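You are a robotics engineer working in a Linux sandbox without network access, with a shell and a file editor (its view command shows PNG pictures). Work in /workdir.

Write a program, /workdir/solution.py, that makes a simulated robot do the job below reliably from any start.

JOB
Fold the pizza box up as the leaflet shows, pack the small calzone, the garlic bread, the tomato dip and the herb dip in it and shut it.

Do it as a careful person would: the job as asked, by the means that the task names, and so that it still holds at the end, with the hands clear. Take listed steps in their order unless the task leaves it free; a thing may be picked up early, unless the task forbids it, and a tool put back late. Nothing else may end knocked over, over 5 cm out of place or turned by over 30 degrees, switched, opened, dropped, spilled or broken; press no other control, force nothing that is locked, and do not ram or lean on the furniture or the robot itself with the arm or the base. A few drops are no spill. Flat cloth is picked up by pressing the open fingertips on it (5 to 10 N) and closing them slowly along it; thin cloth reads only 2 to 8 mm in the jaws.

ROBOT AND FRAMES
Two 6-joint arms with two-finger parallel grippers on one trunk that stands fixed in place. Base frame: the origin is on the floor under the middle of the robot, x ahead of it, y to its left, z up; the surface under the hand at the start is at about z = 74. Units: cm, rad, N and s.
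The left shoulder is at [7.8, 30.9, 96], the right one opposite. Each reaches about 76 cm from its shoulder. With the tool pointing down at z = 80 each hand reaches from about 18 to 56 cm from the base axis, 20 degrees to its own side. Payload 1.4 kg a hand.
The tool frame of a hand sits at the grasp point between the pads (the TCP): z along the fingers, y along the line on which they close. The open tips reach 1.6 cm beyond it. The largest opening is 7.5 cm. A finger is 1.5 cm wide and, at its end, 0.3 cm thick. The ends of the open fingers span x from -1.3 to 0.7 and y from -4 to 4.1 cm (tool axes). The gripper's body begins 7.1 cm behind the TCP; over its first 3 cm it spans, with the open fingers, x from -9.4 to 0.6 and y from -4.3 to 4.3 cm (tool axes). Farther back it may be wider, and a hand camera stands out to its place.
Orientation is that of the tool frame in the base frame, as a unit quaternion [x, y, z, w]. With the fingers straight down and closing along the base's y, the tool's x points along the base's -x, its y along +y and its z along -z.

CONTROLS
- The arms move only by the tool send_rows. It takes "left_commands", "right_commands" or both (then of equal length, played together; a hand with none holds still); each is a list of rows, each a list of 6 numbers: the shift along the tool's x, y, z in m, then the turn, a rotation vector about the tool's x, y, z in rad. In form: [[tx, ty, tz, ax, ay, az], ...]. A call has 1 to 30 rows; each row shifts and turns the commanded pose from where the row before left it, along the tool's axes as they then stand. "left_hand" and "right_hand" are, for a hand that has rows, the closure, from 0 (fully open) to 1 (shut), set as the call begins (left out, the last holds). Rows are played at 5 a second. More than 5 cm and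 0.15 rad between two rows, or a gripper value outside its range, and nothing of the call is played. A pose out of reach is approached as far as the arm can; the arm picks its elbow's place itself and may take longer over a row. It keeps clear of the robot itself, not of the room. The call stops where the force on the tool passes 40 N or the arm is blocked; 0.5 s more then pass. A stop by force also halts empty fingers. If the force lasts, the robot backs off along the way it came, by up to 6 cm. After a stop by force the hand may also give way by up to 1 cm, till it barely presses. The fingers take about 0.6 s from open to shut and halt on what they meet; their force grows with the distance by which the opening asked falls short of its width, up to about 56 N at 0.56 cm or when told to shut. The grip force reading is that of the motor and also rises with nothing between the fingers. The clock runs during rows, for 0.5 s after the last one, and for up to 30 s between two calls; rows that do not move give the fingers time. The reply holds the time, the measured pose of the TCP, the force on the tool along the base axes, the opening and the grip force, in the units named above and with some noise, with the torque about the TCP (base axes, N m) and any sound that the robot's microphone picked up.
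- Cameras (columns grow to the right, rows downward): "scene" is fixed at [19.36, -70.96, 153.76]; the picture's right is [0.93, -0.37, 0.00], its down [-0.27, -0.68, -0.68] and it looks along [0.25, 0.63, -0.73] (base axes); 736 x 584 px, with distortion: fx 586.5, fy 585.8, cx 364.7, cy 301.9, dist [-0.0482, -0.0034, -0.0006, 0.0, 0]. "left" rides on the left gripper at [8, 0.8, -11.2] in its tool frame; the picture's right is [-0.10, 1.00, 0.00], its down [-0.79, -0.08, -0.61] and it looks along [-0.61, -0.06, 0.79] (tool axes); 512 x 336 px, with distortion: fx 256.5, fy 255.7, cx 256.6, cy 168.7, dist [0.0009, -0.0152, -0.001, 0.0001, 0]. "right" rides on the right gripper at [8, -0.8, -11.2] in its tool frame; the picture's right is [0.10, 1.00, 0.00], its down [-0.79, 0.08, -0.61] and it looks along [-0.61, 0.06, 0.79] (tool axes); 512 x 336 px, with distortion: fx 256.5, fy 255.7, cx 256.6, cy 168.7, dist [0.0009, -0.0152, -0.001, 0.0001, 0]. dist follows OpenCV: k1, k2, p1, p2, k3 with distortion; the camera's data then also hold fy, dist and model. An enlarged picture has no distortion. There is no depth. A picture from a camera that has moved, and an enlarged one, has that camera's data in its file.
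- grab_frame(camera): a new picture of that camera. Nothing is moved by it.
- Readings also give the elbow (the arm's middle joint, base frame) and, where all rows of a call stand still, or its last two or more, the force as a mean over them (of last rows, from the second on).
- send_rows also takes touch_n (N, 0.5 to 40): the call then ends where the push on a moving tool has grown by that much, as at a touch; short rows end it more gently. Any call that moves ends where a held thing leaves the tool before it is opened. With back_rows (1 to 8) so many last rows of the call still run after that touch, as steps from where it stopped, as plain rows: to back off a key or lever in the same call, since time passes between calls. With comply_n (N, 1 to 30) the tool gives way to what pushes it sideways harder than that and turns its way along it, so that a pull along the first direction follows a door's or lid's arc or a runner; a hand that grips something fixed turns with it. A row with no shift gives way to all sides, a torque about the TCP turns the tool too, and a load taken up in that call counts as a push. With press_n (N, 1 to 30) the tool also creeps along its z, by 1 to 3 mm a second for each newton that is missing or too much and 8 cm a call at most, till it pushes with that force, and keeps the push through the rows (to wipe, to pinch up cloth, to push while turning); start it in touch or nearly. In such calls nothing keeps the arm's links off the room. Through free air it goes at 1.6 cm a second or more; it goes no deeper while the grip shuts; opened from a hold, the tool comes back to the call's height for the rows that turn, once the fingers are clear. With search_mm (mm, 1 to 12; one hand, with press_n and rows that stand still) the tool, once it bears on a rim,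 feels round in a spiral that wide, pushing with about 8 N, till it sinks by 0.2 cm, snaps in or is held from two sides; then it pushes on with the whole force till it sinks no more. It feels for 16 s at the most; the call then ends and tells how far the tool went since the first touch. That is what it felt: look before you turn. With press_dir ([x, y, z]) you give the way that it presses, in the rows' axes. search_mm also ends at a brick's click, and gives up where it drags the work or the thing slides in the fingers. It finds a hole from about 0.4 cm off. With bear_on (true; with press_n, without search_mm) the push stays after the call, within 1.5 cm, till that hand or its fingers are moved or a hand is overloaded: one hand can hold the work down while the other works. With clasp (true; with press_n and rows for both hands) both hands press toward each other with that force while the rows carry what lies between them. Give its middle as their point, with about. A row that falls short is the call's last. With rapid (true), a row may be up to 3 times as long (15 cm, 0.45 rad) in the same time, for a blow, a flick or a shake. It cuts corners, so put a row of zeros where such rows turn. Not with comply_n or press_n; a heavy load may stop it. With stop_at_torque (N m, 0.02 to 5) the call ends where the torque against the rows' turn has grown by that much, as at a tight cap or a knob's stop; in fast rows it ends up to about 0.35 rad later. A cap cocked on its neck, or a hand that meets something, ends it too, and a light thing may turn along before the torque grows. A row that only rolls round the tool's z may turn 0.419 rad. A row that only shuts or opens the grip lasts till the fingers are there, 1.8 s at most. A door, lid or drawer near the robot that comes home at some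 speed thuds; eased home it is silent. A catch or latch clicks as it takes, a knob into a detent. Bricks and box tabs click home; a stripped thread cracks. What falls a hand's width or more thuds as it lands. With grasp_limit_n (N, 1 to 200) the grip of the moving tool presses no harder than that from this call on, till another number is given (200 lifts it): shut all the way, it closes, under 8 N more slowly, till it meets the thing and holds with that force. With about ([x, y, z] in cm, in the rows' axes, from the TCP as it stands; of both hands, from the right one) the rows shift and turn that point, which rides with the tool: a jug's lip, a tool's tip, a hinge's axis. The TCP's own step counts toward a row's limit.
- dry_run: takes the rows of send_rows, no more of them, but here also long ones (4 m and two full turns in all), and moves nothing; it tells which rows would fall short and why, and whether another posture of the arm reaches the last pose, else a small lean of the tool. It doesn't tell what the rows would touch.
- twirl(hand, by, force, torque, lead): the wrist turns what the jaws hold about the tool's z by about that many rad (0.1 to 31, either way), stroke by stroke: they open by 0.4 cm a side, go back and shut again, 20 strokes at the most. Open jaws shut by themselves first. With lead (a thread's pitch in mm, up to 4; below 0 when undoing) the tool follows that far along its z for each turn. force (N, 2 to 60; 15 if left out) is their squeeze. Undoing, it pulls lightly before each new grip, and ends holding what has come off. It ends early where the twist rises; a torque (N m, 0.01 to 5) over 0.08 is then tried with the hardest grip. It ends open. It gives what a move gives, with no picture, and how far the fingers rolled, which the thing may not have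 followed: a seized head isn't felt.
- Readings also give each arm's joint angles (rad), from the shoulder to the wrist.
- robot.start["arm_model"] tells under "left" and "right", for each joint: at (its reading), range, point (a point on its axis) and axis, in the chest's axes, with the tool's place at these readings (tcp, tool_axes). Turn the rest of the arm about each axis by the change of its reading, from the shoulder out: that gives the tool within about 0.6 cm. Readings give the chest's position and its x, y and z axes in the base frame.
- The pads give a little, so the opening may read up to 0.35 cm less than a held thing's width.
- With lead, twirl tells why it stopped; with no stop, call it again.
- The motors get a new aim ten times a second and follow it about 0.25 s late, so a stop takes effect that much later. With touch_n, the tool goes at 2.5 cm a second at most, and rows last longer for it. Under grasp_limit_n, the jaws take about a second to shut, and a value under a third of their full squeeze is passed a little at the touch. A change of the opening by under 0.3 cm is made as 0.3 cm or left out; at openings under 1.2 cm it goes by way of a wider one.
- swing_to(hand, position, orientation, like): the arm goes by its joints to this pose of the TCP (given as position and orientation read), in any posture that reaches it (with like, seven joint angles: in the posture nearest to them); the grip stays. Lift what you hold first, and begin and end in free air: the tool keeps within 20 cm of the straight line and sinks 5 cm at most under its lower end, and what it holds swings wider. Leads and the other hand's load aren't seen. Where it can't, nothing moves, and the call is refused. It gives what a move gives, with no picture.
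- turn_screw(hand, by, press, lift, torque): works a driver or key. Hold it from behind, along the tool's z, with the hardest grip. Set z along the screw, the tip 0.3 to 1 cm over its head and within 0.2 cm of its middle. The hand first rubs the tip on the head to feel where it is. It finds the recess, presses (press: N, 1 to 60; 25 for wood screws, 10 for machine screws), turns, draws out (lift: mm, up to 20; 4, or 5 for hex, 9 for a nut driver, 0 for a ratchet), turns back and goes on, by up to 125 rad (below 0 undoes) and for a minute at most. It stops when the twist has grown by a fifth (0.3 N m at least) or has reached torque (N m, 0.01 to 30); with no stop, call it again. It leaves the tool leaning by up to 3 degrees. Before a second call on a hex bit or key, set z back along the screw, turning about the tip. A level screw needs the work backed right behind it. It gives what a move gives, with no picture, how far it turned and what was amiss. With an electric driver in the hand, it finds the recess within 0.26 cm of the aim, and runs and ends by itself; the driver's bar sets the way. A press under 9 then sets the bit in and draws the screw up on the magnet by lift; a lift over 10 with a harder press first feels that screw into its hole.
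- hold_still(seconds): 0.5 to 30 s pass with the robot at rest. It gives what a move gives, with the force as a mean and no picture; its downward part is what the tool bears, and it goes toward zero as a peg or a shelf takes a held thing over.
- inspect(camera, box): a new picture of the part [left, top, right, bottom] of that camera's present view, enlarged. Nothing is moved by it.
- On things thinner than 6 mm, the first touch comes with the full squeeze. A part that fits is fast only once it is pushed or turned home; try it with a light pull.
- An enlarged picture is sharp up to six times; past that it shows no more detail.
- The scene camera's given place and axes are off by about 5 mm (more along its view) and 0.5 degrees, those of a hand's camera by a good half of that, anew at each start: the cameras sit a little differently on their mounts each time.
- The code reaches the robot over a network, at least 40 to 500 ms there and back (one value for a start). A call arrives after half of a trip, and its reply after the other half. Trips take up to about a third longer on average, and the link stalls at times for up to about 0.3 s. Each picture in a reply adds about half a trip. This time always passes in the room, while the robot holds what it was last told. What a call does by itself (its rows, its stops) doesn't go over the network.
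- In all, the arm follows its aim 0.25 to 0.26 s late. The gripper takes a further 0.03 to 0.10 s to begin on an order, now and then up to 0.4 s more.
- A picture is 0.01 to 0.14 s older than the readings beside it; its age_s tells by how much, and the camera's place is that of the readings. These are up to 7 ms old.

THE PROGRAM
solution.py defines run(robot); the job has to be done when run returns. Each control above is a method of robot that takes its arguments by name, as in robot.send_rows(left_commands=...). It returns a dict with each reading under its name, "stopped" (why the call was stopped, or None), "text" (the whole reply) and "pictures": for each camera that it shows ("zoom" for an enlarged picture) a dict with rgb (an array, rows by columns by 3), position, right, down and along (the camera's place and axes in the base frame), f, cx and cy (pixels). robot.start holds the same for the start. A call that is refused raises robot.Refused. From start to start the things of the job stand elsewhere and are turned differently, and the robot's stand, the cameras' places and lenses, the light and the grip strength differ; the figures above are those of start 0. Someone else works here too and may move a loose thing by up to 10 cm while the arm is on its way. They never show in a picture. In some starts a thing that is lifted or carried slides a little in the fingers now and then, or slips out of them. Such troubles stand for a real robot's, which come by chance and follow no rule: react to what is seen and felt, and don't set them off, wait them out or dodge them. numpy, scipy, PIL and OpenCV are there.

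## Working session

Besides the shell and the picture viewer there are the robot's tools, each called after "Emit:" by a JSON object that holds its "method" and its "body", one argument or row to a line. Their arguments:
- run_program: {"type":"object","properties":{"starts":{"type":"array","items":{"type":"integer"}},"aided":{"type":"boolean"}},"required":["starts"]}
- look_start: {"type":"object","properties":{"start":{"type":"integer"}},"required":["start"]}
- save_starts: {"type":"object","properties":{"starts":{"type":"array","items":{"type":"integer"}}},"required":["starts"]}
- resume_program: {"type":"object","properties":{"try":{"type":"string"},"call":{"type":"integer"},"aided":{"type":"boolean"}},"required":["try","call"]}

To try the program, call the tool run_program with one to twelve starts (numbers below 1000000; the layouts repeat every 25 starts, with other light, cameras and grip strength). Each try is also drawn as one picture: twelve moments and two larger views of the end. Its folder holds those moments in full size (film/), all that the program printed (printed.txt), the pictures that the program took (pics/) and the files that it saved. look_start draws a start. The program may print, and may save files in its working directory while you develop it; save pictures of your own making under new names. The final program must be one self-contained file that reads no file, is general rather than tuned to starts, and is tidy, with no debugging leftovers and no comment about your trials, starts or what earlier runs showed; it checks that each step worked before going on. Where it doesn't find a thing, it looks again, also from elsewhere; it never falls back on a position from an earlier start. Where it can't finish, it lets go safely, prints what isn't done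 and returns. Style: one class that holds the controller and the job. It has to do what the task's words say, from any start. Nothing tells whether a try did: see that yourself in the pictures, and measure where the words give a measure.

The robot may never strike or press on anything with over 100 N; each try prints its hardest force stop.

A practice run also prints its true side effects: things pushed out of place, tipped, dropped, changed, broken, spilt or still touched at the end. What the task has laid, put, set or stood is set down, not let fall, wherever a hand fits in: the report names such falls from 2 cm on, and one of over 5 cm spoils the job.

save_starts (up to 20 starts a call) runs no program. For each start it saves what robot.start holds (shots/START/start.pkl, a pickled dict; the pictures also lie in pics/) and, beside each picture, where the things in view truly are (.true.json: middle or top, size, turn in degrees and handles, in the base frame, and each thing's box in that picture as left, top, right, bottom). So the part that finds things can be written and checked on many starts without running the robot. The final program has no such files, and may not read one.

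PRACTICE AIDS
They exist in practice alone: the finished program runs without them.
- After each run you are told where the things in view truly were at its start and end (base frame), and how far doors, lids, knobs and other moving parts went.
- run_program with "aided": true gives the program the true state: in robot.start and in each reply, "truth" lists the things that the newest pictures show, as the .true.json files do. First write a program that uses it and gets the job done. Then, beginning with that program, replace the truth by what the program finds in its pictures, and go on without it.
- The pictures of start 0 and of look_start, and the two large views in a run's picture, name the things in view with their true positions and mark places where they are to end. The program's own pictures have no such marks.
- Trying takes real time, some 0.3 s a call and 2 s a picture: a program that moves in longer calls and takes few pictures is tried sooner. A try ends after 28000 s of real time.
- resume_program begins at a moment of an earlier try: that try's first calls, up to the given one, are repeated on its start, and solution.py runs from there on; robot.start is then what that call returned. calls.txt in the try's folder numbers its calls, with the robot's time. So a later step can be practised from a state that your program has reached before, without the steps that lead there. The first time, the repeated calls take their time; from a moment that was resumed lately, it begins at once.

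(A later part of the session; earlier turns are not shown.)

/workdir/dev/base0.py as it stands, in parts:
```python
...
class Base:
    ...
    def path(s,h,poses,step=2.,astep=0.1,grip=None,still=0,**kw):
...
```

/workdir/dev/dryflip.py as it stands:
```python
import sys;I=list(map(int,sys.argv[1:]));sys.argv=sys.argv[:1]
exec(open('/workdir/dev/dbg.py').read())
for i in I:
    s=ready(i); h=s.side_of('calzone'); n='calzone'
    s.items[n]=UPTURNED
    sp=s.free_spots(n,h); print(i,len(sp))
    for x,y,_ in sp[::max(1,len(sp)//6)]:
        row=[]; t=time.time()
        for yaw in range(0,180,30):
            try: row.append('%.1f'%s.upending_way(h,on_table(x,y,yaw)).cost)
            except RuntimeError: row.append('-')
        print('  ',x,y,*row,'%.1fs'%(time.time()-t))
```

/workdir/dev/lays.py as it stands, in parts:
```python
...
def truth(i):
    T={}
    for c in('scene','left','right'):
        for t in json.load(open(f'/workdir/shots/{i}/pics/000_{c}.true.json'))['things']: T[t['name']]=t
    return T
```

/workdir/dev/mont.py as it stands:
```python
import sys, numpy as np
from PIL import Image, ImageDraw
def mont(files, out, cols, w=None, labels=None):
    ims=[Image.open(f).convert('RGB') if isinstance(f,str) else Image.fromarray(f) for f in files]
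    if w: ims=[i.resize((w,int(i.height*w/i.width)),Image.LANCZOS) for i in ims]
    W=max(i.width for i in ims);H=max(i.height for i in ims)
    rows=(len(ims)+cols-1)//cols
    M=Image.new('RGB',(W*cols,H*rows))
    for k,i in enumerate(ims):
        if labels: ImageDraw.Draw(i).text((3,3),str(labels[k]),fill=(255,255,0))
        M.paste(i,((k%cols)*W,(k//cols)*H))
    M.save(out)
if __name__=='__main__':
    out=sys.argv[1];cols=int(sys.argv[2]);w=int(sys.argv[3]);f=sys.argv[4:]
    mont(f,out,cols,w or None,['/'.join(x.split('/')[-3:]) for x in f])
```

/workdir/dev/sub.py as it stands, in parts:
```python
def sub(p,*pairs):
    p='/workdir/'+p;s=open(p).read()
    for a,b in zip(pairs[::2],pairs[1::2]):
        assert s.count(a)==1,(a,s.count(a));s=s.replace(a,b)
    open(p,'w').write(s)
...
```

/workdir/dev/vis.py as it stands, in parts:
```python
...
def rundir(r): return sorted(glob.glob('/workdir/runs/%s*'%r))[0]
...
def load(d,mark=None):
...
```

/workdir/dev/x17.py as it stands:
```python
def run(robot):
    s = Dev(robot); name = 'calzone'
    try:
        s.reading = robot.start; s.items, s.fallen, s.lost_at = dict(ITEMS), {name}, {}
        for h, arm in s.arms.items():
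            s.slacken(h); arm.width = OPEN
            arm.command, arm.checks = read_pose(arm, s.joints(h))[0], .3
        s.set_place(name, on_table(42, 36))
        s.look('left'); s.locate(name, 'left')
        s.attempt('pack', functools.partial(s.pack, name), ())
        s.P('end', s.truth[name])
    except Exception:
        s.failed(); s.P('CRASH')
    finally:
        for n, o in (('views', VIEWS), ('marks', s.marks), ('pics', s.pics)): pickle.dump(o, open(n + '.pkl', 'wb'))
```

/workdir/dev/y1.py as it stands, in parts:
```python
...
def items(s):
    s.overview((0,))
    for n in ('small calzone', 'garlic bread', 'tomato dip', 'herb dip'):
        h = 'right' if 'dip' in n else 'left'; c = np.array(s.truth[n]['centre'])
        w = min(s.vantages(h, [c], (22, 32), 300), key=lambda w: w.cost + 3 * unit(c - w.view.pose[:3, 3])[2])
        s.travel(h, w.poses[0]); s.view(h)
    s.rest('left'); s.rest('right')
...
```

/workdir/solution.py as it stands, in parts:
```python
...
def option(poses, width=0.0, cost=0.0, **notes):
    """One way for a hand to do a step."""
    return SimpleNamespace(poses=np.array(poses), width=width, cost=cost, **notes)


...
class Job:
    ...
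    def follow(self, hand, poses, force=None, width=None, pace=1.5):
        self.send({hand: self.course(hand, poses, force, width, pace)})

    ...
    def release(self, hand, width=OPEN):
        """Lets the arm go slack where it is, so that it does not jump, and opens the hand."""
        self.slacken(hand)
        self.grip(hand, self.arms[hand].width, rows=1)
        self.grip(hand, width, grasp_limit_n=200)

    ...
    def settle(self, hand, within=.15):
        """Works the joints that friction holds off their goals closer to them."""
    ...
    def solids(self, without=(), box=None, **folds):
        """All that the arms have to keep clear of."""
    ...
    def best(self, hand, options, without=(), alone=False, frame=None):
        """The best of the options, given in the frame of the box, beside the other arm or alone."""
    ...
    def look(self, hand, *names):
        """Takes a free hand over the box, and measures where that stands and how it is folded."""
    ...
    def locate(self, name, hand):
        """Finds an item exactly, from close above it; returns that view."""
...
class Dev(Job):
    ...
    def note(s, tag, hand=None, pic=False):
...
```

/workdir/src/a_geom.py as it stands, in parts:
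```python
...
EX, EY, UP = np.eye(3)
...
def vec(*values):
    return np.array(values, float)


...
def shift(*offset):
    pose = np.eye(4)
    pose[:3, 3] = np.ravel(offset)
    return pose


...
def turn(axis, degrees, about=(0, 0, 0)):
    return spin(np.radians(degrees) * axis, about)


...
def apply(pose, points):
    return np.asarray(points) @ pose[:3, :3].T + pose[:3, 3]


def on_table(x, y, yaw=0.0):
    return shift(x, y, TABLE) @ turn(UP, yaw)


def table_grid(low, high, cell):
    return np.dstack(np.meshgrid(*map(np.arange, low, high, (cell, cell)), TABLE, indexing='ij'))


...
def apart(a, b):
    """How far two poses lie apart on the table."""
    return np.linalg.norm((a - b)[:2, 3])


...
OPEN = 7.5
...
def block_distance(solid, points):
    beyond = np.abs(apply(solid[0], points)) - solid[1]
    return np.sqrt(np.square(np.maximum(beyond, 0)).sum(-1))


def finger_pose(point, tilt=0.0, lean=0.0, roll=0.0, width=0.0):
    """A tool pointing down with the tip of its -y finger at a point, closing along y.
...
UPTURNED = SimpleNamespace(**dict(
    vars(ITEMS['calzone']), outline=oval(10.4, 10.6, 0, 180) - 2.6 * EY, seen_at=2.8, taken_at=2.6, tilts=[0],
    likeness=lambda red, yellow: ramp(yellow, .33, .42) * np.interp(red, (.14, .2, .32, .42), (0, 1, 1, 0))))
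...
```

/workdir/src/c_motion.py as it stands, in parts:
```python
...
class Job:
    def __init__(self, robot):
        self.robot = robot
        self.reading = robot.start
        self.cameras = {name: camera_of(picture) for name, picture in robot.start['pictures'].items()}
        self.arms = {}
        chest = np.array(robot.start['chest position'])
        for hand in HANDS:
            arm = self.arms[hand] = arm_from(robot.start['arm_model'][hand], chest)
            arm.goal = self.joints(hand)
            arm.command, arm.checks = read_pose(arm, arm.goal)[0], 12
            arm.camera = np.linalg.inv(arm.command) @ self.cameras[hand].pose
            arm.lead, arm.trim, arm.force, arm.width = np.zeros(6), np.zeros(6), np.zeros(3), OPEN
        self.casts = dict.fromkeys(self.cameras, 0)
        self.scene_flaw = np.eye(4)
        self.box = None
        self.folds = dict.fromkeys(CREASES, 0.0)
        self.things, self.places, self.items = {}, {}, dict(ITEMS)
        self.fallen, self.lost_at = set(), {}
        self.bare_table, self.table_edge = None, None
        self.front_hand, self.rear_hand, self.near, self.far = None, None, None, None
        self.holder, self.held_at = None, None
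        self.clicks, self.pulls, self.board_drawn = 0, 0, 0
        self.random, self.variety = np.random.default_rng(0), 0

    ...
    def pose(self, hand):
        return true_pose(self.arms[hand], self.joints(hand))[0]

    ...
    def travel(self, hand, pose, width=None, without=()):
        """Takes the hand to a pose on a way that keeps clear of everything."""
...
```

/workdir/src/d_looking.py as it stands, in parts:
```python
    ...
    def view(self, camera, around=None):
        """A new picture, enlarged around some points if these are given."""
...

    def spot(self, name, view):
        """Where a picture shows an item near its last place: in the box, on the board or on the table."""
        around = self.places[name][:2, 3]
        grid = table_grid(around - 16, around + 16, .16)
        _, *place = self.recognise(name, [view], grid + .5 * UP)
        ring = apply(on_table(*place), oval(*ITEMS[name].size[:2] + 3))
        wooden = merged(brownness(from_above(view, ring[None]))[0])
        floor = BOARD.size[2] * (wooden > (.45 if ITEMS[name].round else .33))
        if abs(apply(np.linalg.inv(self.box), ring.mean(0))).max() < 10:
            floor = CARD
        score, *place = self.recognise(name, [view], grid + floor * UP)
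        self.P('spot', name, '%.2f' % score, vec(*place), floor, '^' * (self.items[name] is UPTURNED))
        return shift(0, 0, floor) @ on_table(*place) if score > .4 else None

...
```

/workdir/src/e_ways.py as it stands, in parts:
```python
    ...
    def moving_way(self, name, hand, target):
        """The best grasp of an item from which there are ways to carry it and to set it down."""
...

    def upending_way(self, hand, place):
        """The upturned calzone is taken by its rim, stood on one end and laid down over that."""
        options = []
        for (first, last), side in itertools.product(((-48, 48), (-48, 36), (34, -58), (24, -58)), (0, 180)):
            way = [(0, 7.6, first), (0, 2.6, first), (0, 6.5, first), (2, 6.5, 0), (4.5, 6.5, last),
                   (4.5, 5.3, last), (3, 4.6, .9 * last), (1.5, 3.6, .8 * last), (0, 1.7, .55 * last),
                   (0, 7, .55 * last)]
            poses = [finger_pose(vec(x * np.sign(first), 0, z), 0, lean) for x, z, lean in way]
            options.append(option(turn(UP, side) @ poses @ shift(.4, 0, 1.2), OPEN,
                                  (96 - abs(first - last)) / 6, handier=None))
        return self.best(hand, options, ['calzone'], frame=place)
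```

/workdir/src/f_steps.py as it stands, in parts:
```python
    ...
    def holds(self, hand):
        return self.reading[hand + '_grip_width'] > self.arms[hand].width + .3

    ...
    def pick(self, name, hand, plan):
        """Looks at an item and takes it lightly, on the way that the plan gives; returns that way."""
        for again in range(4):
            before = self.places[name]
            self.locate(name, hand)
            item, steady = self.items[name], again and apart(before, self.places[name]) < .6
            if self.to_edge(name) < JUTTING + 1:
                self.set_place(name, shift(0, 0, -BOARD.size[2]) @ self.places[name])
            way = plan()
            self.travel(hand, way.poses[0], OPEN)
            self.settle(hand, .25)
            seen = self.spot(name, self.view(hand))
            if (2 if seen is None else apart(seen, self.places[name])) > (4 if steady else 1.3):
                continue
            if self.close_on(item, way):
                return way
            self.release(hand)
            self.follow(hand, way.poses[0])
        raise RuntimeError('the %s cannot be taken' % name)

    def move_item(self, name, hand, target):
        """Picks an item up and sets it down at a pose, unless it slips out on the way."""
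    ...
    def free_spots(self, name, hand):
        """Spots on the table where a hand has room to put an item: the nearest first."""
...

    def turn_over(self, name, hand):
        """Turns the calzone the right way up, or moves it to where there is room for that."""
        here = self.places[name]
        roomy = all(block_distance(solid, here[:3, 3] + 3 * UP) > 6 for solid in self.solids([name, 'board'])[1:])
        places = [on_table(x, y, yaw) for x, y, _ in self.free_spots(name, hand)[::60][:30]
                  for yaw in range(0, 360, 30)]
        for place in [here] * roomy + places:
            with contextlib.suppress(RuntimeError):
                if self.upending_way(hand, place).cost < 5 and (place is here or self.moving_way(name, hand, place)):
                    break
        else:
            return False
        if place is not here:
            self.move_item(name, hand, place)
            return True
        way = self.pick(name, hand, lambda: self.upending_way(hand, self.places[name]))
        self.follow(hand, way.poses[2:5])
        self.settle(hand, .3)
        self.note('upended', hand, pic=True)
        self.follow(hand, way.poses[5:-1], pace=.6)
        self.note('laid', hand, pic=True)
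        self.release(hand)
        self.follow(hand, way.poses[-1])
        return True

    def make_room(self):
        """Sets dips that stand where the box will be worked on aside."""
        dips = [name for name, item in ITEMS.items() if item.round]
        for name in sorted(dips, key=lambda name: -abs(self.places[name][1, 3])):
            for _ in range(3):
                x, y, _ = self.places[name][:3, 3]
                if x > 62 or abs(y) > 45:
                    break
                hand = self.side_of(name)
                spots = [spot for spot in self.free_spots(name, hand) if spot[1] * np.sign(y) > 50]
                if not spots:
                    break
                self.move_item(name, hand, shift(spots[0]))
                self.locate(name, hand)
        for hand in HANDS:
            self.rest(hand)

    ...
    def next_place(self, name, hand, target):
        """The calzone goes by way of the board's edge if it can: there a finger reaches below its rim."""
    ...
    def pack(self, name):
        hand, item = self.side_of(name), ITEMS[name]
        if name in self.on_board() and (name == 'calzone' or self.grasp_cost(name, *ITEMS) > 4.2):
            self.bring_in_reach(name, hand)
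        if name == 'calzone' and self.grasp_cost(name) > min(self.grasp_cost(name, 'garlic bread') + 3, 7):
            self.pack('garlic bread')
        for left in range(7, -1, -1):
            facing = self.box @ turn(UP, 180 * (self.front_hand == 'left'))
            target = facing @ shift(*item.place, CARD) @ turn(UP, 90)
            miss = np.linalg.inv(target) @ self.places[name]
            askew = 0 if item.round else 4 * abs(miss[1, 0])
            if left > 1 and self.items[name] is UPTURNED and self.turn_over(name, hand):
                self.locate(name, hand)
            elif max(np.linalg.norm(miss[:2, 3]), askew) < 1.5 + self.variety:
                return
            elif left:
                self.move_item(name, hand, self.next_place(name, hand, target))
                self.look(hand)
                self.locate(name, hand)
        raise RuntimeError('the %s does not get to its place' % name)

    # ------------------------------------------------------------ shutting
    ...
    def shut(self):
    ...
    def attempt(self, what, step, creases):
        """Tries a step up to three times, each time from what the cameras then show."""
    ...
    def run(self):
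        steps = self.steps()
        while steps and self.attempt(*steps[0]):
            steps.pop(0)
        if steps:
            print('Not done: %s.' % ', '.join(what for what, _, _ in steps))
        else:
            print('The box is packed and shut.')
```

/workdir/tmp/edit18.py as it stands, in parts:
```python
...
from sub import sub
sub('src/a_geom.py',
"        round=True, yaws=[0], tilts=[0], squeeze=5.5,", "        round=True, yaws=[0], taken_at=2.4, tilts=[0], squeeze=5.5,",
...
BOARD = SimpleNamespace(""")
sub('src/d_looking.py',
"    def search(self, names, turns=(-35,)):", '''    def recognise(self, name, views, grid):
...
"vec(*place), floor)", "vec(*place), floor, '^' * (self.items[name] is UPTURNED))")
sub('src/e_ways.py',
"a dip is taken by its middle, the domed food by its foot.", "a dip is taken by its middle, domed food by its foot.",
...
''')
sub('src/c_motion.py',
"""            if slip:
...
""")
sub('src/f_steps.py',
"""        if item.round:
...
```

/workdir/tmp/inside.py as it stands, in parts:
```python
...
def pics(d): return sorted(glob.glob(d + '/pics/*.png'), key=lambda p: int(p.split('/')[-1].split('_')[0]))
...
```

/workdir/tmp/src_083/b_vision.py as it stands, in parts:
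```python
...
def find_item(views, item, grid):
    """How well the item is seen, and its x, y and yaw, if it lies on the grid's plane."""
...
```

Emit:
{"method": "resume_program", "body": {
  "try": "082_start142",
  "call": 1261,
  "aided": true
}}

```text
start 142: the program ran to its end; ended at 1759 s after 350 calls; force stops 0; side effects: none; picture: runs/084_start142/film.png
truly, at the start (base frame, cm): pizza box middle [40.8, -0.7, 74.1], turned 31.0 degrees; small calzone middle [42.9, 41.4, 76.5], turned 66.0 degrees; pizza box inside top [40.7, -0.6, 74.3], turned 31.0 degrees; garlic bread middle [48.4, 53.4, 76.2], turned 66.0 degrees; tomato dip middle [62.5, -39.5, 75.5], turned -77.0 degrees; herb dip middle [46.9, -35.0, 75.5], turned -40.0 degrees; pizza box left side middle [30.5, -7.0, 74.1], turned to 0.0 degrees (shut 90.0, open 0.0); pizza box left front ear middle [37.1, -17.9, 74.1], turned to 0.0 degrees (shut 90.0, open 0.0); pizza box left back ear middle [24.0, 3.8, 74.1], turned to 0.0 degrees (shut 90.0, open 0.0); pizza box front wall middle [47.4, -11.5, 74.1], turned to -0.0 degrees (shut 90.0, open 0.0); serving board middle [45.5, 46.8, 74.5], turned -24.0 degrees; pizza box wall top middle [48.8, -13.9, 74.1], turned to -0.0 degrees (shut 90.0, open 0.0); pizza box inner wall middle [50.2, -16.2, 74.1], turned to -0.0 degrees (shut 90.0, open 0.0); pizza box back wall middle [34.3, 10.1, 74.1], turned to -0.0 degrees (shut 90.0, open 0.0); pizza box right side middle [51.2, 5.6, 74.1], turned to 0.0 degrees (shut 90.0, open 0.0); pizza box lid flap middle [22.0, 30.4, 74.1], turned to 0.0 degrees (shut 90.0, open 0.0)
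truly, at the end (base frame, cm): pizza box middle [38.2, -14.1, 74.1], turned 6.0 degrees; small calzone middle [34.5, -11.2, 75.7], turned 94.0 degrees; pizza box inside top [38.1, -13.9, 74.3], turned 6.0 degrees; garlic bread middle [48.4, 53.3, 76.2], turned 67.0 degrees; tomato dip middle [62.5, -39.5, 75.5], turned -77.0 degrees; herb dip middle [46.8, -50.2, 75.5], turned -10.0 degrees; pizza box right back ear middle [44.1, -3.7, 76.6], turned to 93.0 degrees (shut 90.0, open 0.0); pizza box left back ear middle [30.2, -4.9, 76.6], turned to 87.9 degrees (shut 90.0, open 0.0); pizza box back wall middle [36.9, -1.5, 74.4], turned to 5.2 degrees (shut 90.0, open 0.0); pizza box right side middle [47.8, -13.1, 76.6], turned to 89.2 degrees (shut 90.0, open 0.0); pizza box left side middle [28.5, -15.1, 76.6], turned to 89.2 degrees (shut 90.0, open 0.0); pizza box lid middle [35.7, 9.8, 78.2], turned to 16.8 degrees (shut 90.0, open 0.0); pizza box right lid wing middle [44.9, 10.3, 80.1], turned to 88.9 degrees (shut 90.0, open 0.0); pizza box left front ear middle [32.5, -24.6, 76.6], turned to 89.6 degrees (shut 90.0, open 0.0); pizza box left lid wing middle [26.6, 8.4, 80.1], turned to 89.5 degrees (shut 90.0, open 0.0); pizza box wall top middle [39.2, -23.9, 79.1], turned to 88.9 degrees (shut 90.0, open 0.0)
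truly, parts that move: pizza box left side turns from 90 (shut) to 0 (open) degrees: 0 at the start, 0 to 142.8 on the way, 89.2 at the end; pizza box left front ear turns from 90 (shut) to 0 (open) degrees: 0 at the start, -31.5 to 139.6 on the way, 89.6 at the end; pizza box left back ear turns from 90 (shut) to 0 (open) degrees: 0 at the start, -14.5 to 147.6 on the way, 87.9 at the end; pizza box front wall turns from 90 (shut) to 0 (open) degrees: -0 at the start, -0 to 93.7 on the way, 89.4 at the end; pizza box wall top turns from 90 (shut) to 0 (open) degrees: -0 at the start, -1.6 to 98.3 on the way, 88.9 at the end; pizza box inner wall turns from 90 (shut) to 0 (open) degrees: -0 at the start, -1.6 to 108.5 on the way, 90.2 at the end; pizza box back wall turns from 90 (shut) to 0 (open) degrees: -0 at the start, -3.8 to 21.2 on the way, 5.2 at the end; pizza box right side turns from 90 (shut) to 0 (open) degrees: 0 at the start, 0 to 145.9 on the way, 89.2 at the end
The calzone slipped out of the fingers.
```

```bash
cd /workdir; cut -c1-190 runs/084_start142/log.txt; cat runs/084_start142/printed.txt
```

```text
spot calzone 0.71 [43.44 29.76 120. ] 1.0 ^
spot calzone 0.78 [43.6 29.76 120. ] 1.0 ^
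spot garlic bread 0.86 [48.92 53.24 68. ] 1.0 
board [46. 46.96 66. ]
carry calzone 1.4 0.1 1.7 [8.64 8.39 8.14 7.89 7.64]
spot calzone 0.84 [43.6 29.76 120. ] 0.0 ^
carry calzone 1.3 0.1 1.7 [7.64 7.64 7.64 7.64 7.64]
spot calzone 0.64 [43.28 31.04 120. ] 1.0 ^
spot calzone 0.83 [43.76 29.76 120. ] 0.0 ^
carry calzone 1.3 0.1 1.7 [7.64 7.64 7.64 7.64 7.64]
spot calzone 0.65 [43.28 30.88 120. ] 1.0 ^
 picked 3.2 N l [9.8 42.9 1.2] e [0.1 -0. -0.1] F [0 0 1] w4.97 lfe=90 fr=89 fl=57 rfe=90
 set l [18.1 40.3 1.1] e [-0. -0. -0.] F [0 0 1] w4.97
spot calzone 0.83 [52.34 28.48 92. ] 0.0 ^
spot calzone 0.87 [52.34 28.8 92. ] 0.0 ^
spot calzone 0.87 [52.18 28.16 92. ] 0.0 ^
 picked 5.0 N l [18.4 42.3 1.9] e [0.2 -0. 0. ] F [3 -1 0] w4.72
!! 1113 stopped in row 8 (left hand): the held thing left the tool; the comman
 upended 1116 l [17.7 36.1 5.3] e [-0. 0. -0.2] F [-3 0 0] w3.28
 laid 1119 l [18.2 39.7 2.3] e [0.1 -1.3 1.9] F [0 0 5] w3.28
spot calzone 0.73 [56.5 26.4 72. ] 0.0 ^
carry calzone 0.3 0.6 1.9 [4.96 4.95 4.94 4.93 4.91]
spot calzone 0.86 [56.5 25.76 88. ] 0.0 ^
carry calzone 1.2 0.0 1.3 [4.9 4.9 4.9 4.9 4.9]
spot calzone 0.82 [56.5 25.12 88. ] 0.0 ^
 picked 3.5 N l [21.8 37.4 1.1] e [-0. 0. -0.2] F [0 0 1] w4.97
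!! 1148 stopped in row 4 (left hand): the held thing left the tool; the comman
spot calzone 0.85 [56.17 26.72 88. ] 0.0 ^
carry calzone 0.9 0.6 1.3 [4.9 4.9 4.9 4.9 4.9]
spot calzone 0.90 [55.85 27.04 88. ] 0.0 ^
carry calzone 0.6 0.6 1.3 [4.9 4.9 4.9 4.9 4.9]
spot calzone 0.81 [55.85 26.08 88. ] 0.0 ^
 picked 3.8 N l [21. 38.8 1.2] e [-0.3 0.1 -0.1] F [1 0 0] w4.86
 set l [21.2 38.2 1.1] e [-0.2 0.1 -0.1] F [1 0 2] w4.86
spot calzone 0.86 [55.84 26.5 92. ] 0.0 ^
carry calzone 0.4 0.6 1.3 [4.93 4.93 4.93 4.93 4.93]
spot calzone 0.87 [55.84 26.34 92. ] 0.0 ^
carry calzone 0.4 0.6 1.3 [4.93 4.93 4.93 4.93 4.93]
spot calzone 0.83 [55.68 26.02 92. ] 0.0 ^
 picked 5.0 N l [21.3 38.1 1.4] e [-0. 0.1 0.1] F [2 0 0] w4.75
 set l [21.3 38.2 1.3] e [-0.1 0.1 0. ] F [-1 0 3] w4.75
spot calzone 0.83 [55.84 26.18 92. ] 0.0 ^
carry calzone 0.4 0.0 1.3 [4.93 4.93 4.93 4.93 4.93]
spot calzone 0.88 [56. 26.82 92. ] 0.0 ^
carry calzone 0.5 0.0 1.3 [4.93 4.93 4.93 4.93 4.93]
spot calzone 0.82 [55.84 26.02 92. ] 0.0 ^
 picked 4.0 N l [22.2 38.3 2.2] e [0.7 -0.1 0.9] F [4 0 0] w4.82
 set l [20. 39.6 1.9] e [-0.1 -0.1 0.7] F [0 0 2] w4.82
spot calzone 0.89 [55.14 27.84 88. ] 0.0 ^
spot calzone 0.88 [54.82 28.16 88. ] 0.0 ^
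carry calzone 0.1 5.8 6.2 [4.9 16.94 16.98 14.69 10.56]
spot calzone 0.81 [54.98 27.36 88. ] 0.0 ^
 picked 2.2 N l [20.5 39.8 1.2] e [0.1 -0.1 -0.1] F [0 0 0] w4.97
 set l [-3.6 3. 1.4] e [-0.1 -0.2 0. ] F [0 0 3] w4.97
look 1377 0.75 [38.6 -14.1 5.8] lfe=98(90) rfe=99(90)
spot calzone 0.91 [34.89 -11.18 276. ] 0.27 ^
end {'name': 'small calzone', 'centre': [34.5, -11.2, 75.7], 'size': [10.4, 5.4, 3.0], 'yaw': 94.0, 'tilt': 172, 'foot_top_z': [73.4, 78.0], 't': 1380}
The calzone slipped out of the fingers.
```

View /workdir/runs/084_start142/film.png

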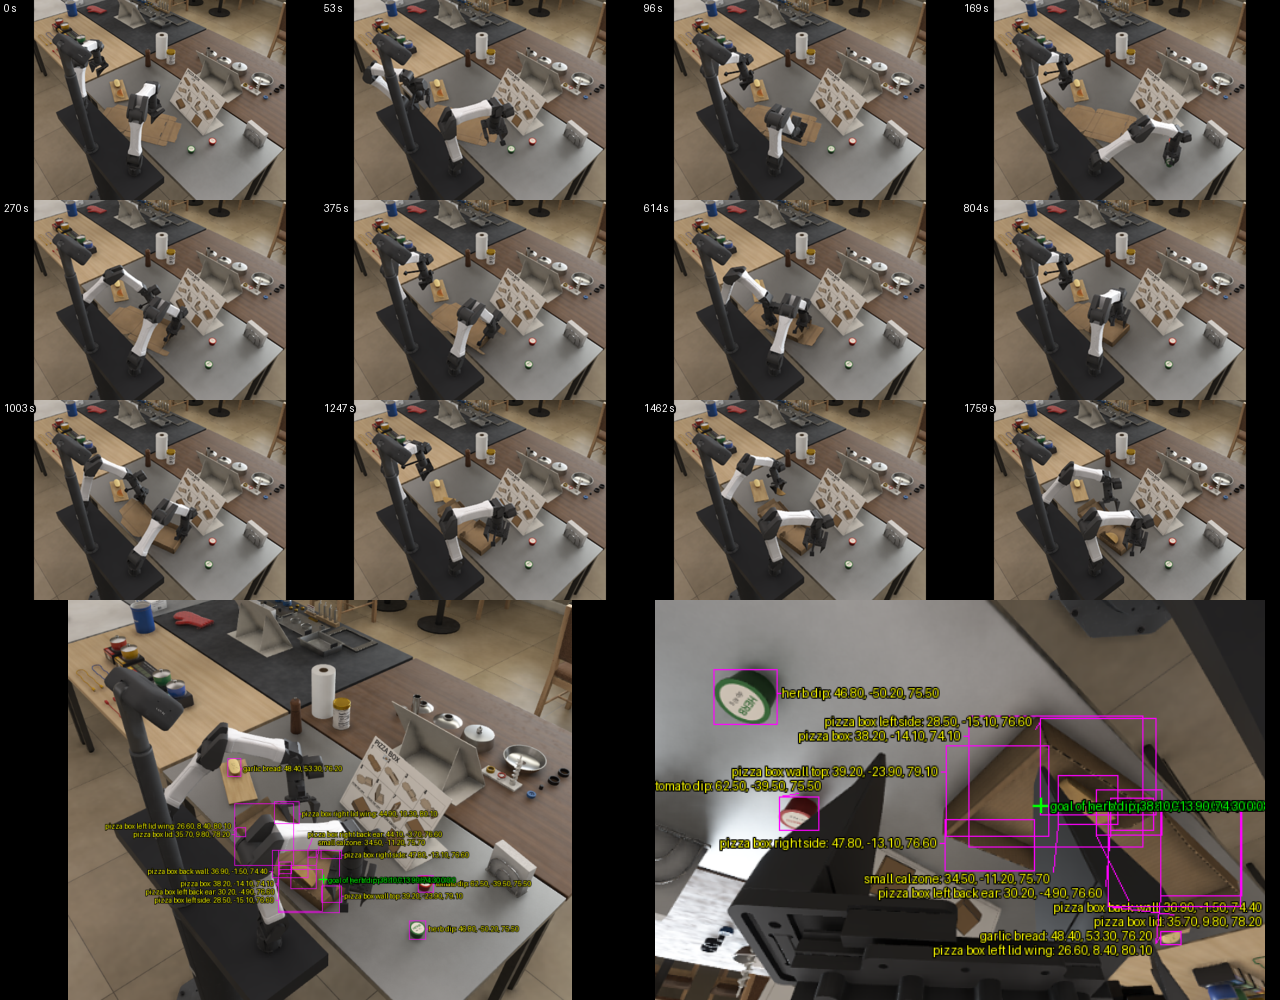

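```bash
cd /workdir; export OMP_NUM_THREADS=1; cat > tmp/u2.py <<'E'
exec(open('/workdir/dev/vis.py').read())
J,V=load(rundir(sys.argv[1])); ims=[]
for v in V:
    t=v.truth.get('calzone')
    if v.camera!='left' or not t or t['t']!=v.call: continue
    c=np.array(t['centre']); row=[]
    for h in (2.2,2.8):
        it=SimpleNamespace(**dict(vars(UPTURNED),seen_at=h))
        sc,x,y,yaw=find_item([v],it,table_grid(c[:2]-10,c[:2]+10,.16))
        row.append('%.2f %s %d'%(sc,(vec(x,y,0)-c)@turn(UP,yaw)[:3,:2],(yaw-t['yaw'])%360))
    print(v.call,t['tilt'],t['foot_top_z'],c,'cam',np.round((v.pose[:3,3]-c)@turn(UP,yaw)[:3,:3]),*row)
    if v.call>1135: break
P=pickle.load(open(rundir(sys.argv[1])+'/pics.pkl','rb'))
ims=[p['left']['rgb'] for k,p,_,_ in P if 1095<k<1126 and 'left' in p][-4:]
cv2.imwrite('tmp/u2.png',np.vstack([np.hstack(ims[:2]),np.hstack(ims[2:4])])[...,::-1])
E
python3 tmp/u2.py 084
```

```text
1035 163 [73.1, 77.9] [43.4 29.4 75.5] cam [ -7. -23.  13.] 0.00 [ -9.28 -10.67] 49 0.00 [ -9.28 -10.67] 49
1040 163 [73.1, 77.9] [43.4 29.4 75.5] cam [ 5.  1. 29.] 0.80 [ 0.31 -0.27] 173 0.77 [ 0.31 -0.27] 173
1043 163 [73.1, 77.9] [43.4 29.4 75.5] cam [ 5.  0. 32.] 0.86 [ 0.01 -0.47] 173 0.83 [ 0.23 -0.41] 173
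1048 163 [73.1, 77.9] [43.4 29.4 75.5] cam [-19.  12.  26.] 0.01 [-7.97  6.11] 349 0.00 [-8.18  5.68] 349
1051 163 [73.1, 77.9] [43.4 29.4 75.5] cam [ 2. -0. 31.] 0.87 [ 0.06 -0.33] 177 0.84 [ 0.23 -0.41] 173
1054 163 [73.1, 77.9] [43.4 29.4 75.5] cam [13. -2. 12.] 0.82 [-0.33 -0.06] 177 0.76 [ 0.15 -0.2 ] 177
1057 163 [73.1, 77.9] [43.4 29.4 75.5] cam [ 6. -3. 31.] 0.85 [-0.13 -0.39] 173 0.83 [ 0.01 -0.47] 173
1064 163 [73.1, 77.9] [43.4 29.4 75.5] cam [12. -2. 12.] 0.82 [-0.47  0.02] 177 0.77 [ 0.02 -0.11] 177
1091 172 [73.1, 77.7] [51.9 28.5 75.4] cam [-8.  5. 28.] 0.86 [ 0.01 -0.41] 184 0.83 [-0.09 -0.4 ] 176
1096 172 [73.1, 77.7] [51.9 28.5 75.4] cam [ 8.  5. 30.] 0.90 [-0.33 -0.51] 184 0.87 [ 0.23 -0.41] 176
1101 172 [73.1, 77.7] [51.9 28.5 75.4] cam [ 1. -2. 20.] 0.91 [-0.25 -0.23] 176 0.87 [-0.25 -0.39] 176
1128 172 [73.1, 77.7] [56.1 25.8 75.4] cam [ 8.  7. 26.] 0.76 [ 0.55 -0.41] 171 0.73 [ 0.66 -0.21] 171
1133 172 [73.1, 77.7] [56.1 25.8 75.4] cam [ 5.  4. 31.] 0.89 [-0.23 -0.41] 187 0.86 [-0.07 -0.4 ] 187
1138 172 [73.1, 77.7] [56.1 25.8 75.4] cam [-8.  0. 17.] 0.87 [-0.01 -0.41] 179 0.82 [-0.71 -0.42] 187
```

View /workdir/tmp/u2.png

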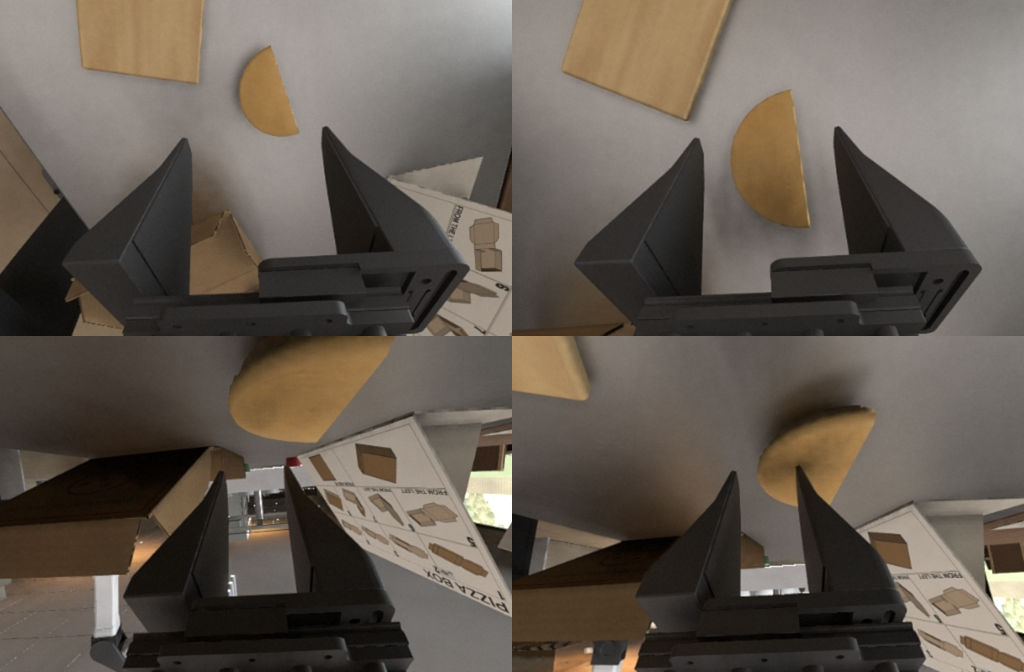

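```bash
cd /workdir; export OMP_NUM_THREADS=1; python3 - <<'E'
import sys; sys.path.insert(0,'/workdir/dev')
from sub import sub
sub('src/a_geom.py',"seen_at=2.8, taken_at=2.6,","seen_at=2.2, taken_at=1.9,")
s=open('src/e_ways.py').read()
i=s.index("    def upending_way")
s=s[:i]+'''    def upending_way(self, hand, place):
        """The upturned calzone is taken by its rim, stood on one end and laid down over that."""
        options = []
        for (first, last), side in itertools.product(((-44, 46), (30, -56), (20, -56)), (0, 180)):
            way = [(0, 7, first), (0, UPTURNED.taken_at, first), (0, 6.3, first), (2, 6.3, 0),
                   (4.5, 6.3, last), (4.5, 4.8, last), (3, 4.3, .9 * last), (1.5, 3.3, .8 * last),
                   (0, 1.7, .55 * last), (0, 7, .55 * last)]
            poses = [finger_pose(vec(x * np.sign(first), 0, z), 0, lean) for x, z, lean in way]
            options.append(option(turn(UP, side) @ poses @ shift(.4, 0, 1.2), OPEN,
                                  (90 - abs(first - last)) / 6, handier=None, place=place))
        return self.best(hand, options, ['calzone'], frame=place)
'''
open('src/e_ways.py','w').write(s)
s=open('src/f_steps.py').read()
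i,j=s.index("    def turn_over"),s.index("    def make_room")
s=s[:i]+'''    def turning_place(self, name, hand):
        """Where the calzone can be turned over: where it lies, else on a free spot, else None."""
        here, ways = self.places[name], []
        with contextlib.suppress(RuntimeError):
            if all(block_distance(solid, here[:3, 3]) > 6 for solid in self.solids([name])[1:]):
                return self.upending_way(hand, here).place
        for (x, y, _), yaw in itertools.product(self.free_spots(name, hand)[:2400:80], range(0, 360, 30)):
            with contextlib.suppress(RuntimeError):
                ways.append(self.upending_way(hand, on_table(x, y, yaw)))
        for way in sorted(ways, key=lambda way: way.cost)[:12]:
            with contextlib.suppress(RuntimeError):
                self.moving_way(name, hand, way.place)
                return way.place
        return None

    def turn_over(self, name, hand):
        way = self.pick(name, hand, lambda: self.upending_way(hand, self.places[name]))
        self.follow(hand, way.poses[2:5])
        self.settle(hand, .3)
        self.note('upended', hand, pic=True)
        if self.holds(hand):
            self.follow(hand, way.poses[5:-1], pace=.6)
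        self.note('laid', hand, pic=True)
        self.release(hand)
        self.follow(hand, way.poses[-1])

'''+s[j:]
open('src/f_steps.py','w').write(s)
sub('src/f_steps.py',"""            if left > 1 and self.items[name] is UPTURNED and self.turn_over(name, hand):
                self.locate(name, hand)
            elif max(np.linalg.norm(miss[:2, 3]), askew) < 1.5 + self.variety:
                return
            elif left:
                self.move_item(name, hand, self.next_place(name, hand, target))
                self.look(hand)
                self.locate(name, hand)
""","""            if max(np.linalg.norm(miss[:2, 3]), askew) < 1.5 + self.variety:
                return
            if left:
                self.move_item(name, hand, self.next_place(name, hand, target))
                self.look(hand)
                self.locate(name, hand)
                self.set_upright(name, hand)
""","for left in range(7, -1, -1):","for left in range(6, -1, -1):",
"    def make_room(self):",'''    def set_upright(self, name, hand):
        """A calzone that has fallen on its back is turned the right way up."""
        for _ in range(6):
            place = self.turning_place(name, hand) if self.items[name] is UPTURNED else None
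            if place is None:
                return
            if place is self.places[name]:
                self.turn_over(name, hand)
            else:
                self.move_item(name, hand, place)
            self.locate(name, hand)

    def make_room(self):''',
"""            print('The box is packed and shut.')""","""            print('The box is packed and shut.')
        if self.items['calzone'] is UPTURNED:
            print('The calzone lies upside down.')""")
sub('dev/x17.py',"        s.attempt('pack'","        s.set_upright(name, 'left')\n        s.attempt('pack'")
E
python3 dev/dryflip.py 17 | head -5; python3 dev/build.py shut 082_start142 fold_flap; cat dev/x17.py >> solution.py
```

```text
17 1905
   54.5 35.5 - - - 3.8 - - 0.0s
   54.0 29.0 - - - 0.9 - - 0.0s
   32.5 25.5 - - - - - - 0.0s
   38.0 62.0 - - - - - - 0.0s
082_start142 call 1030
```

Emit:
{"method": "resume_program", "body": {
  "try": "082_start142",
  "call": 1261,
  "aided": true
}}

```text
start 142: the program ran to its end; ended at 2263 s after 802 calls; force stops 0; side effects: none; picture: runs/085_start142/film.png
truly, at the start (base frame, cm): pizza box middle [40.8, -0.7, 74.1], turned 31.0 degrees; small calzone middle [42.9, 41.4, 76.5], turned 66.0 degrees; pizza box inside top [40.7, -0.6, 74.3], turned 31.0 degrees; garlic bread middle [48.4, 53.4, 76.2], turned 66.0 degrees; tomato dip middle [62.5, -39.5, 75.5], turned -77.0 degrees; herb dip middle [46.9, -35.0, 75.5], turned -40.0 degrees; pizza box left side middle [30.5, -7.0, 74.1], turned to 0.0 degrees (shut 90.0, open 0.0); pizza box left front ear middle [37.1, -17.9, 74.1], turned to 0.0 degrees (shut 90.0, open 0.0); pizza box left back ear middle [24.0, 3.8, 74.1], turned to 0.0 degrees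 (shut 90.0, open 0.0); pizza box front wall middle [47.4, -11.5, 74.1], turned to -0.0 degrees (shut 90.0, open 0.0); serving board middle [45.5, 46.8, 74.5], turned -24.0 degrees; pizza box wall top middle [48.8, -13.9, 74.1], turned to -0.0 degrees (shut 90.0, open 0.0); pizza box inner wall middle [50.2, -16.2, 74.1], turned to -0.0 degrees (shut 90.0, open 0.0); pizza box back wall middle [34.3, 10.1, 74.1], turned to -0.0 degrees (shut 90.0, open 0.0); pizza box right side middle [51.2, 5.6, 74.1], turned to 0.0 degrees (shut 90.0, open 0.0); pizza box lid flap middle [22.0, 30.4, 74.1], turned to 0.0 degrees (shut 90.0, open 0.0)
truly, at the end (base frame, cm): pizza box middle [38.2, -14.1, 74.1], turned 6.0 degrees; small calzone middle [32.3, 59.6, 75.4], turned 150.0 degrees; pizza box inside top [38.1, -13.9, 74.3], turned 6.0 degrees; garlic bread middle [48.4, 53.3, 76.2], turned 67.0 degrees; tomato dip middle [62.5, -39.5, 75.5], turned -77.0 degrees; herb dip middle [46.8, -50.2, 75.5], turned -10.0 degrees; pizza box lid flap middle [34.7, 19.1, 83.8], turned to 56.7 degrees (shut 90.0, open 0.0); pizza box left front ear middle [32.5, -24.6, 76.6], turned to 89.6 degrees (shut 90.0, open 0.0); pizza box wall top middle [39.2, -23.9, 79.1], turned to 88.9 degrees (shut 90.0, open 0.0); pizza box front wall middle [39.2, -24.2, 76.6], turned to 89.4 degrees (shut 90.0, open 0.0); serving board middle [45.5, 46.8, 74.5], turned -24.0 degrees; pizza box left side middle [28.5, -15.1, 76.6], turned to 89.2 degrees (shut 90.0, open 0.0); pizza box left lid wing middle [26.6, 8.4, 80.1], turned to 89.5 degrees (shut 90.0, open 0.0); pizza box lid middle [35.7, 9.8, 78.2], turned to 16.8 degrees (shut 90.0, open 0.0); pizza box right lid wing middle [44.9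, 10.3, 80.1], turned to 88.9 degrees (shut 90.0, open 0.0); pizza box right side middle [47.8, -13.1, 76.6], turned to 89.2 degrees (shut 90.0, open 0.0)
truly, parts that move: pizza box left side turns from 90 (shut) to 0 (open) degrees: 0 at the start, 0 to 89.2 on the way, 89.2 at the end; pizza box left front ear turns from 90 (shut) to 0 (open) degrees: 0 at the start, 0 to 89.6 on the way, 89.6 at the end; pizza box left back ear turns from 90 (shut) to 0 (open) degrees: 0 at the start, 0 to 87.9 on the way, 87.9 at the end; pizza box front wall turns from 90 (shut) to 0 (open) degrees: -0 at the start, -0 to 89.4 on the way, 89.4 at the end; pizza box wall top turns from 90 (shut) to 0 (open) degrees: -0 at the start, -0 to 88.9 on the way, 88.9 at the end; pizza box inner wall turns from 90 (shut) to 0 (open) degrees: -0 at the start, -0 to 90.3 on the way, 90.3 at the end; pizza box back wall turns from 90 (shut) to 0 (open) degrees: -0 at the start, -0 to 5.2 on the way, 5.2 at the end; pizza box right side turns from 90 (shut) to 0 (open) degrees: 0 at the start, 0 to 89.2 on the way, 89.2 at the end
Could not pack: the calzone cannot be taken.
Could not pack: the calzone cannot be taken.
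Could not pack: the calzone cannot be taken.
```

```bash
cd /workdir; grep -v "^carry" runs/085_start142/log.txt | cut -c1-110 | head -40; grep -c picked runs/085_start142/log.txt; grep picked runs/085_start142/log.txt | tail -3
```

```text
spot calzone 0.73 [43.44 29.76 120. ] 1.0 ^
spot calzone 0.89 [43.44 29.28 124. ] 0.0 ^
spot calzone 0.73 [43.12 29.6 124. ] 1.0 ^
 picked 3.7 N l [9.4 42.3 0.5] e [-0. -0.1 -0. ] F [0 0 1] w4.75 lfe=90 fr=89 fl=57 rfe=90
 set l [17.9 38.8 0.5] e [-0. 0. 0.] F [0 0 2] w4.75
spot calzone 0.88 [53.14 27.62 92. ] 0.0 ^
spot calzone 0.92 [52.82 27.14 92. ] 0.0 ^
spot calzone 0.80 [52.5 28.42 92. ] 1.0 ^
spot calzone 0.90 [53.14 27.46 92. ] 0.0 ^
spot calzone 0.80 [52.66 28.42 92. ] 1.0 ^
 picked 4.9 N l [18.9 39.3 0.8] e [0.2 -0. -0. ] F [-2 0 1] w4.75
 upended 1112 l [19.1 45.5 5.5] e [0. -0. -0.2] F [3 -1 -2] w4.75
 laid 1115 l [19.6 42. 3.2] e [0.8 1.3 2.5] F [1 1 4] w4.75
spot calzone 0.78 [55.54 33.7 92. ] 0.0 ^
spot calzone 0.88 [55.38 33.7 92. ] 0.0 ^
spot calzone 0.90 [55.22 32.9 92. ] 0.0 ^
 picked 4.6 N l [21.9 45.1 0.8] e [0.4 0. -0.1] F [-1 0 0] w4.72
 upended 1159 l [21.9 51.1 5.1] e [-0. -0.1 -0.2] F [4 0 -1] w4.72
 laid 1162 l [21.9 46.9 1.3] e [0.3 0.8 0.8] F [3 0 1] w4.72
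spot calzone 0.89 [56.02 34.66 92. ] 0.0 ^
spot calzone 0.88 [55.7 34.34 92. ] 0.0 ^
spot calzone 0.91 [55.86 34.34 92. ] 0.0 ^
 picked 4.1 N l [21.8 45.5 1. ] e [-0.1 -0.2 0.1] F [1 0 0] w4.75
 upended 1210 l [22.6 51.7 5.4] e [0.3 0. 0.1] F [0 0 -2] w4.75
 laid 1213 l [22.2 46.7 0.8] e [0.2 -0. 0.4] F [2 -1 1] w4.75
spot calzone 0.87 [56.02 34.66 92. ] 0.0 ^
spot calzone 0.89 [55.86 34.98 92. ] 0.0 ^
spot calzone 0.92 [55.86 34.66 88. ] 0.0 ^
 picked 5.1 N l [22.4 46.3 1.3] e [0.3 0. 0.4] F [0 0 0] w4.75
!! 1246 stopped in row 8 (left hand): the held thing left the tool; the comman
 upended 1249 l [22.6 52.4 5.1] e [0.1 0. -0.2] F [-1 1 0] w3.02
 laid 1250 l [22.6 52.4 5.1] e [0.1 0. -0.2] F [-1 1 0] w3.02
spot calzone 0.89 [56.82 37.54 92. ] 0.0 ^
spot calzone 0.91 [56.82 37.38 92. ] 0.0 ^
spot calzone 0.93 [56.66 37.22 92. ] 0.0 ^
 picked 4.8 N l [23.6 50. 0.7] e [0. -0.1 -0. ] F [2 0 0] w4.72
 set l [0.1 79.7 0.6] e [-0.4 -0.2 -0. ] F [0 0 1] w4.72
spot calzone 0.87 [31.34 64.68 144. ] 0.0 ^
spot calzone 0.89 [31.34 64.84 144. ] 0.0 ^
spot calzone 0.88 [31.18 64.84 144. ] 0.0 ^
12
 picked 4.5 N l [-3.3 2.4 1.4] e [0.4 -0.4 0.6] F [0 -1 0] w4.75
 picked 3.4 N l [1.7 80. 0.4] e [0. -0.1 -0.2] F [-1 0 2] w4.97
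 picked 4.7 N l [-3.6 3.2 0.8] e [0. -0.1 0. ] F [0 1 0] w4.72
```

```bash
cd /workdir; python3 - <<'E'
import pickle,numpy as np,cv2
P=pickle.load(open('runs/085_start142/pics.pkl','rb')); ims=[]
for k,p,_,t in P:
    if 1108<k<1215 and (t['calzone']['tilt']<170):
        print(k,list(p),t['calzone']['centre'],t['calzone']['tilt'],t['calzone']['foot_top_z'])
E
tail -12 runs/085_start142/log.txt | cut -c1-120
```

```text
1112 ['left'] [52.8, 33.2, 79.6] 97 [74.2, 85.0]
1115 ['left'] [53.5, 29.9, 77.9] 115 [72.2, 83.6]
1159 ['left'] [54.8, 39.0, 79.4] 111 [74.0, 84.9]
1210 ['left'] [55.5, 39.9, 80.3] 111 [74.8, 85.8]
1213 ['left'] [55.6, 34.5, 75.6] 169 [73.0, 78.2]
spot calzone 0.73 [32.5 59.36 328. ] 0.0 ^
spot calzone 0.67 [32.66 59.52 328. ] 0.0 ^
spot calzone 0.69 [44.66 53.6 100. ] 1.0 
spot calzone 0.73 [32.66 59.36 324. ] 0.0 ^
spot calzone 0.67 [44.82 53.76 100. ] 1.0 
spot calzone 0.75 [32.66 59.36 328. ] 0.0 ^
spot calzone 0.69 [44.82 53.76 96. ] 1.0 
spot calzone 0.69 [32.66 59.36 324. ] 0.0 ^
spot calzone 0.68 [44.5 54.08 104. ] 1.0 
FAIL 1807 pack:2488 set_upright:2396 turn_over:2379 pick:2326 RuntimeError: the calzone cannot be taken
 end
end {'name': 'small calzone', 'centre': [32.3, 59.6, 75.4], 'size': [10.4, 5.4, 3.0], 'yaw': 150.0, 'tilt': 172, 'foot_t
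```

```bash
cd /workdir; export OMP_NUM_THREADS=1; python3 - <<'E'
import sys; sys.path.insert(0,'/workdir/dev')
from sub import sub
s=open('src/e_ways.py').read()
i=s.index("    def upending_way")
s=s[:i]+'''    def upending_way(self, hand, place):
        """Shut fingers go under the rim of the upturned calzone and roll it over its straight side."""
        path = apply(place, [(0, y, 0) for y in (0, -4, -7)])
        room = min(block_distance(solid, path).min() for solid in self.solids(['calzone'])[1:])
        if min(room, path[:, 0].min() - self.table_edge) < 6:
            raise RuntimeError('there is no room to turn the calzone over')
        options = [option([finger_pose(vec(0, y, z), -tilt, lean, roll) for y, z in UPENDING],
                          cost=((55 - tilt) / 10) ** 2 + (lean / 30) ** 2, place=place)
                   for tilt, lean, roll in itertools.product((55, 47, 40), range(-30, 31, 15), (0, 180))]
        return self.best(hand, options, ['calzone'], frame=place)
'''
open('src/e_ways.py','w').write(s)
open('src/a_geom.py','a').write('''# Turning the calzone over: y and z of the fingertips.
UPENDING = ((5, 5), (5, .4), (1.6, .4), (1.3, 2), (.4, 3.3), (-1.5, 4.1), (-6.5, 4.3), (-4, 8))
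''')
s=open('src/f_steps.py').read()
i,j=s.index("    def turning_place"),s.index("    def make_room")
s=s[:i]+'''    def turning_way(self, name, hand):
        """A way to turn the calzone over where it lies, else on a free spot to which it can be carried."""
        with contextlib.suppress(RuntimeError):
            return self.upending_way(hand, self.places[name])
        ways = []
        for (x, y, _), yaw in itertools.product(self.free_spots(name, hand)[:2400:80], range(0, 360, 45)):
            with contextlib.suppress(RuntimeError):
                ways.append(self.upending_way(hand, on_table(x, y, yaw)))
        for way in sorted(ways, key=lambda way: way.cost + apart(way.place, self.places[name]) / 10)[:12]:
            with contextlib.suppress(RuntimeError):
                self.moving_way(name, hand, way.place)
                return way
        return None

    def set_upright(self, name, hand):
        """A calzone that has fallen on its back is turned the right way up."""
        while self.items[name] is UPTURNED and self.turnings < 8:
            self.turnings += 1
            way = self.turning_way(name, hand)
            if way is None:
                return
            if way.place is self.places[name]:
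                self.travel(hand, way.poses[0], 0)
                self.follow(hand, way.poses[1])
                self.settle(hand, .2)
                for pose in way.poses[2:-1]: self.follow(hand, pose, pace=.5); self.note('upending', hand, pic=True); self.P(self.truth[name]['tilt'], apply(np.linalg.inv(way.place), self.truth[name]['centre']))
                self.follow(hand, way.poses[-1])
            else:
                self.move_item(name, hand, way.place)
            self.locate(name, hand)

'''+s[j:]
open('src/f_steps.py','w').write(s)
sub('src/c_motion.py',"        self.fallen, self.lost_at = set(), {}\n","        self.fallen, self.lost_at, self.turnings = set(), {}, 0\n")
sub('src/d_looking.py','''    def spot(self, name, view):
''','''    def spot(self, name, view, reach=16):
''',"table_grid(around - 16, around + 16, .16)","table_grid(around - reach, around + reach, .16)")
sub('src/f_steps.py',"seen = self.spot(name, self.view(hand))","seen = self.spot(name, self.view(hand), 9)")
E
grep -n -A6 "^def block_distance" src/*.py | cut -c1-150; python3 dev/dryflip.py 17 | head -8; python3 dev/build.py shut 082_start142 fold_flap; cat dev/x17.py >> solution.py
```

```text
src/a_geom.py:280:def block_distance(solid, points):
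src/a_geom.py-281-    beyond = np.abs(apply(solid[0], points)) - solid[1]
src/a_geom.py-282-    return np.sqrt(np.square(np.maximum(beyond, 0)).sum(-1))
src/a_geom.py-283-
src/a_geom.py-284-
src/a_geom.py-285-def finger_pose(point, tilt=0.0, lean=0.0, roll=0.0, width=0.0):
src/a_geom.py-286-    """A tool pointing down with the tip of its -y finger at a point, closing along y.
082_start142 call 1030Traceback (most recent call last):
  File "/workdir/dev/dryflip.py", line 4, in <module>
    s=ready(i); h=s.side_of('calzone'); n='calzone'
  File "<string>", line 15, in ready
  File "<string>", line 2407, in make_room
  File "<string>", line 29, in move_item
  File "<string>", line 2332, in move_item
  File "<string>", line 2320, in pick
TypeError: Dry.spot() takes 3 positional arguments but 4 were given
```

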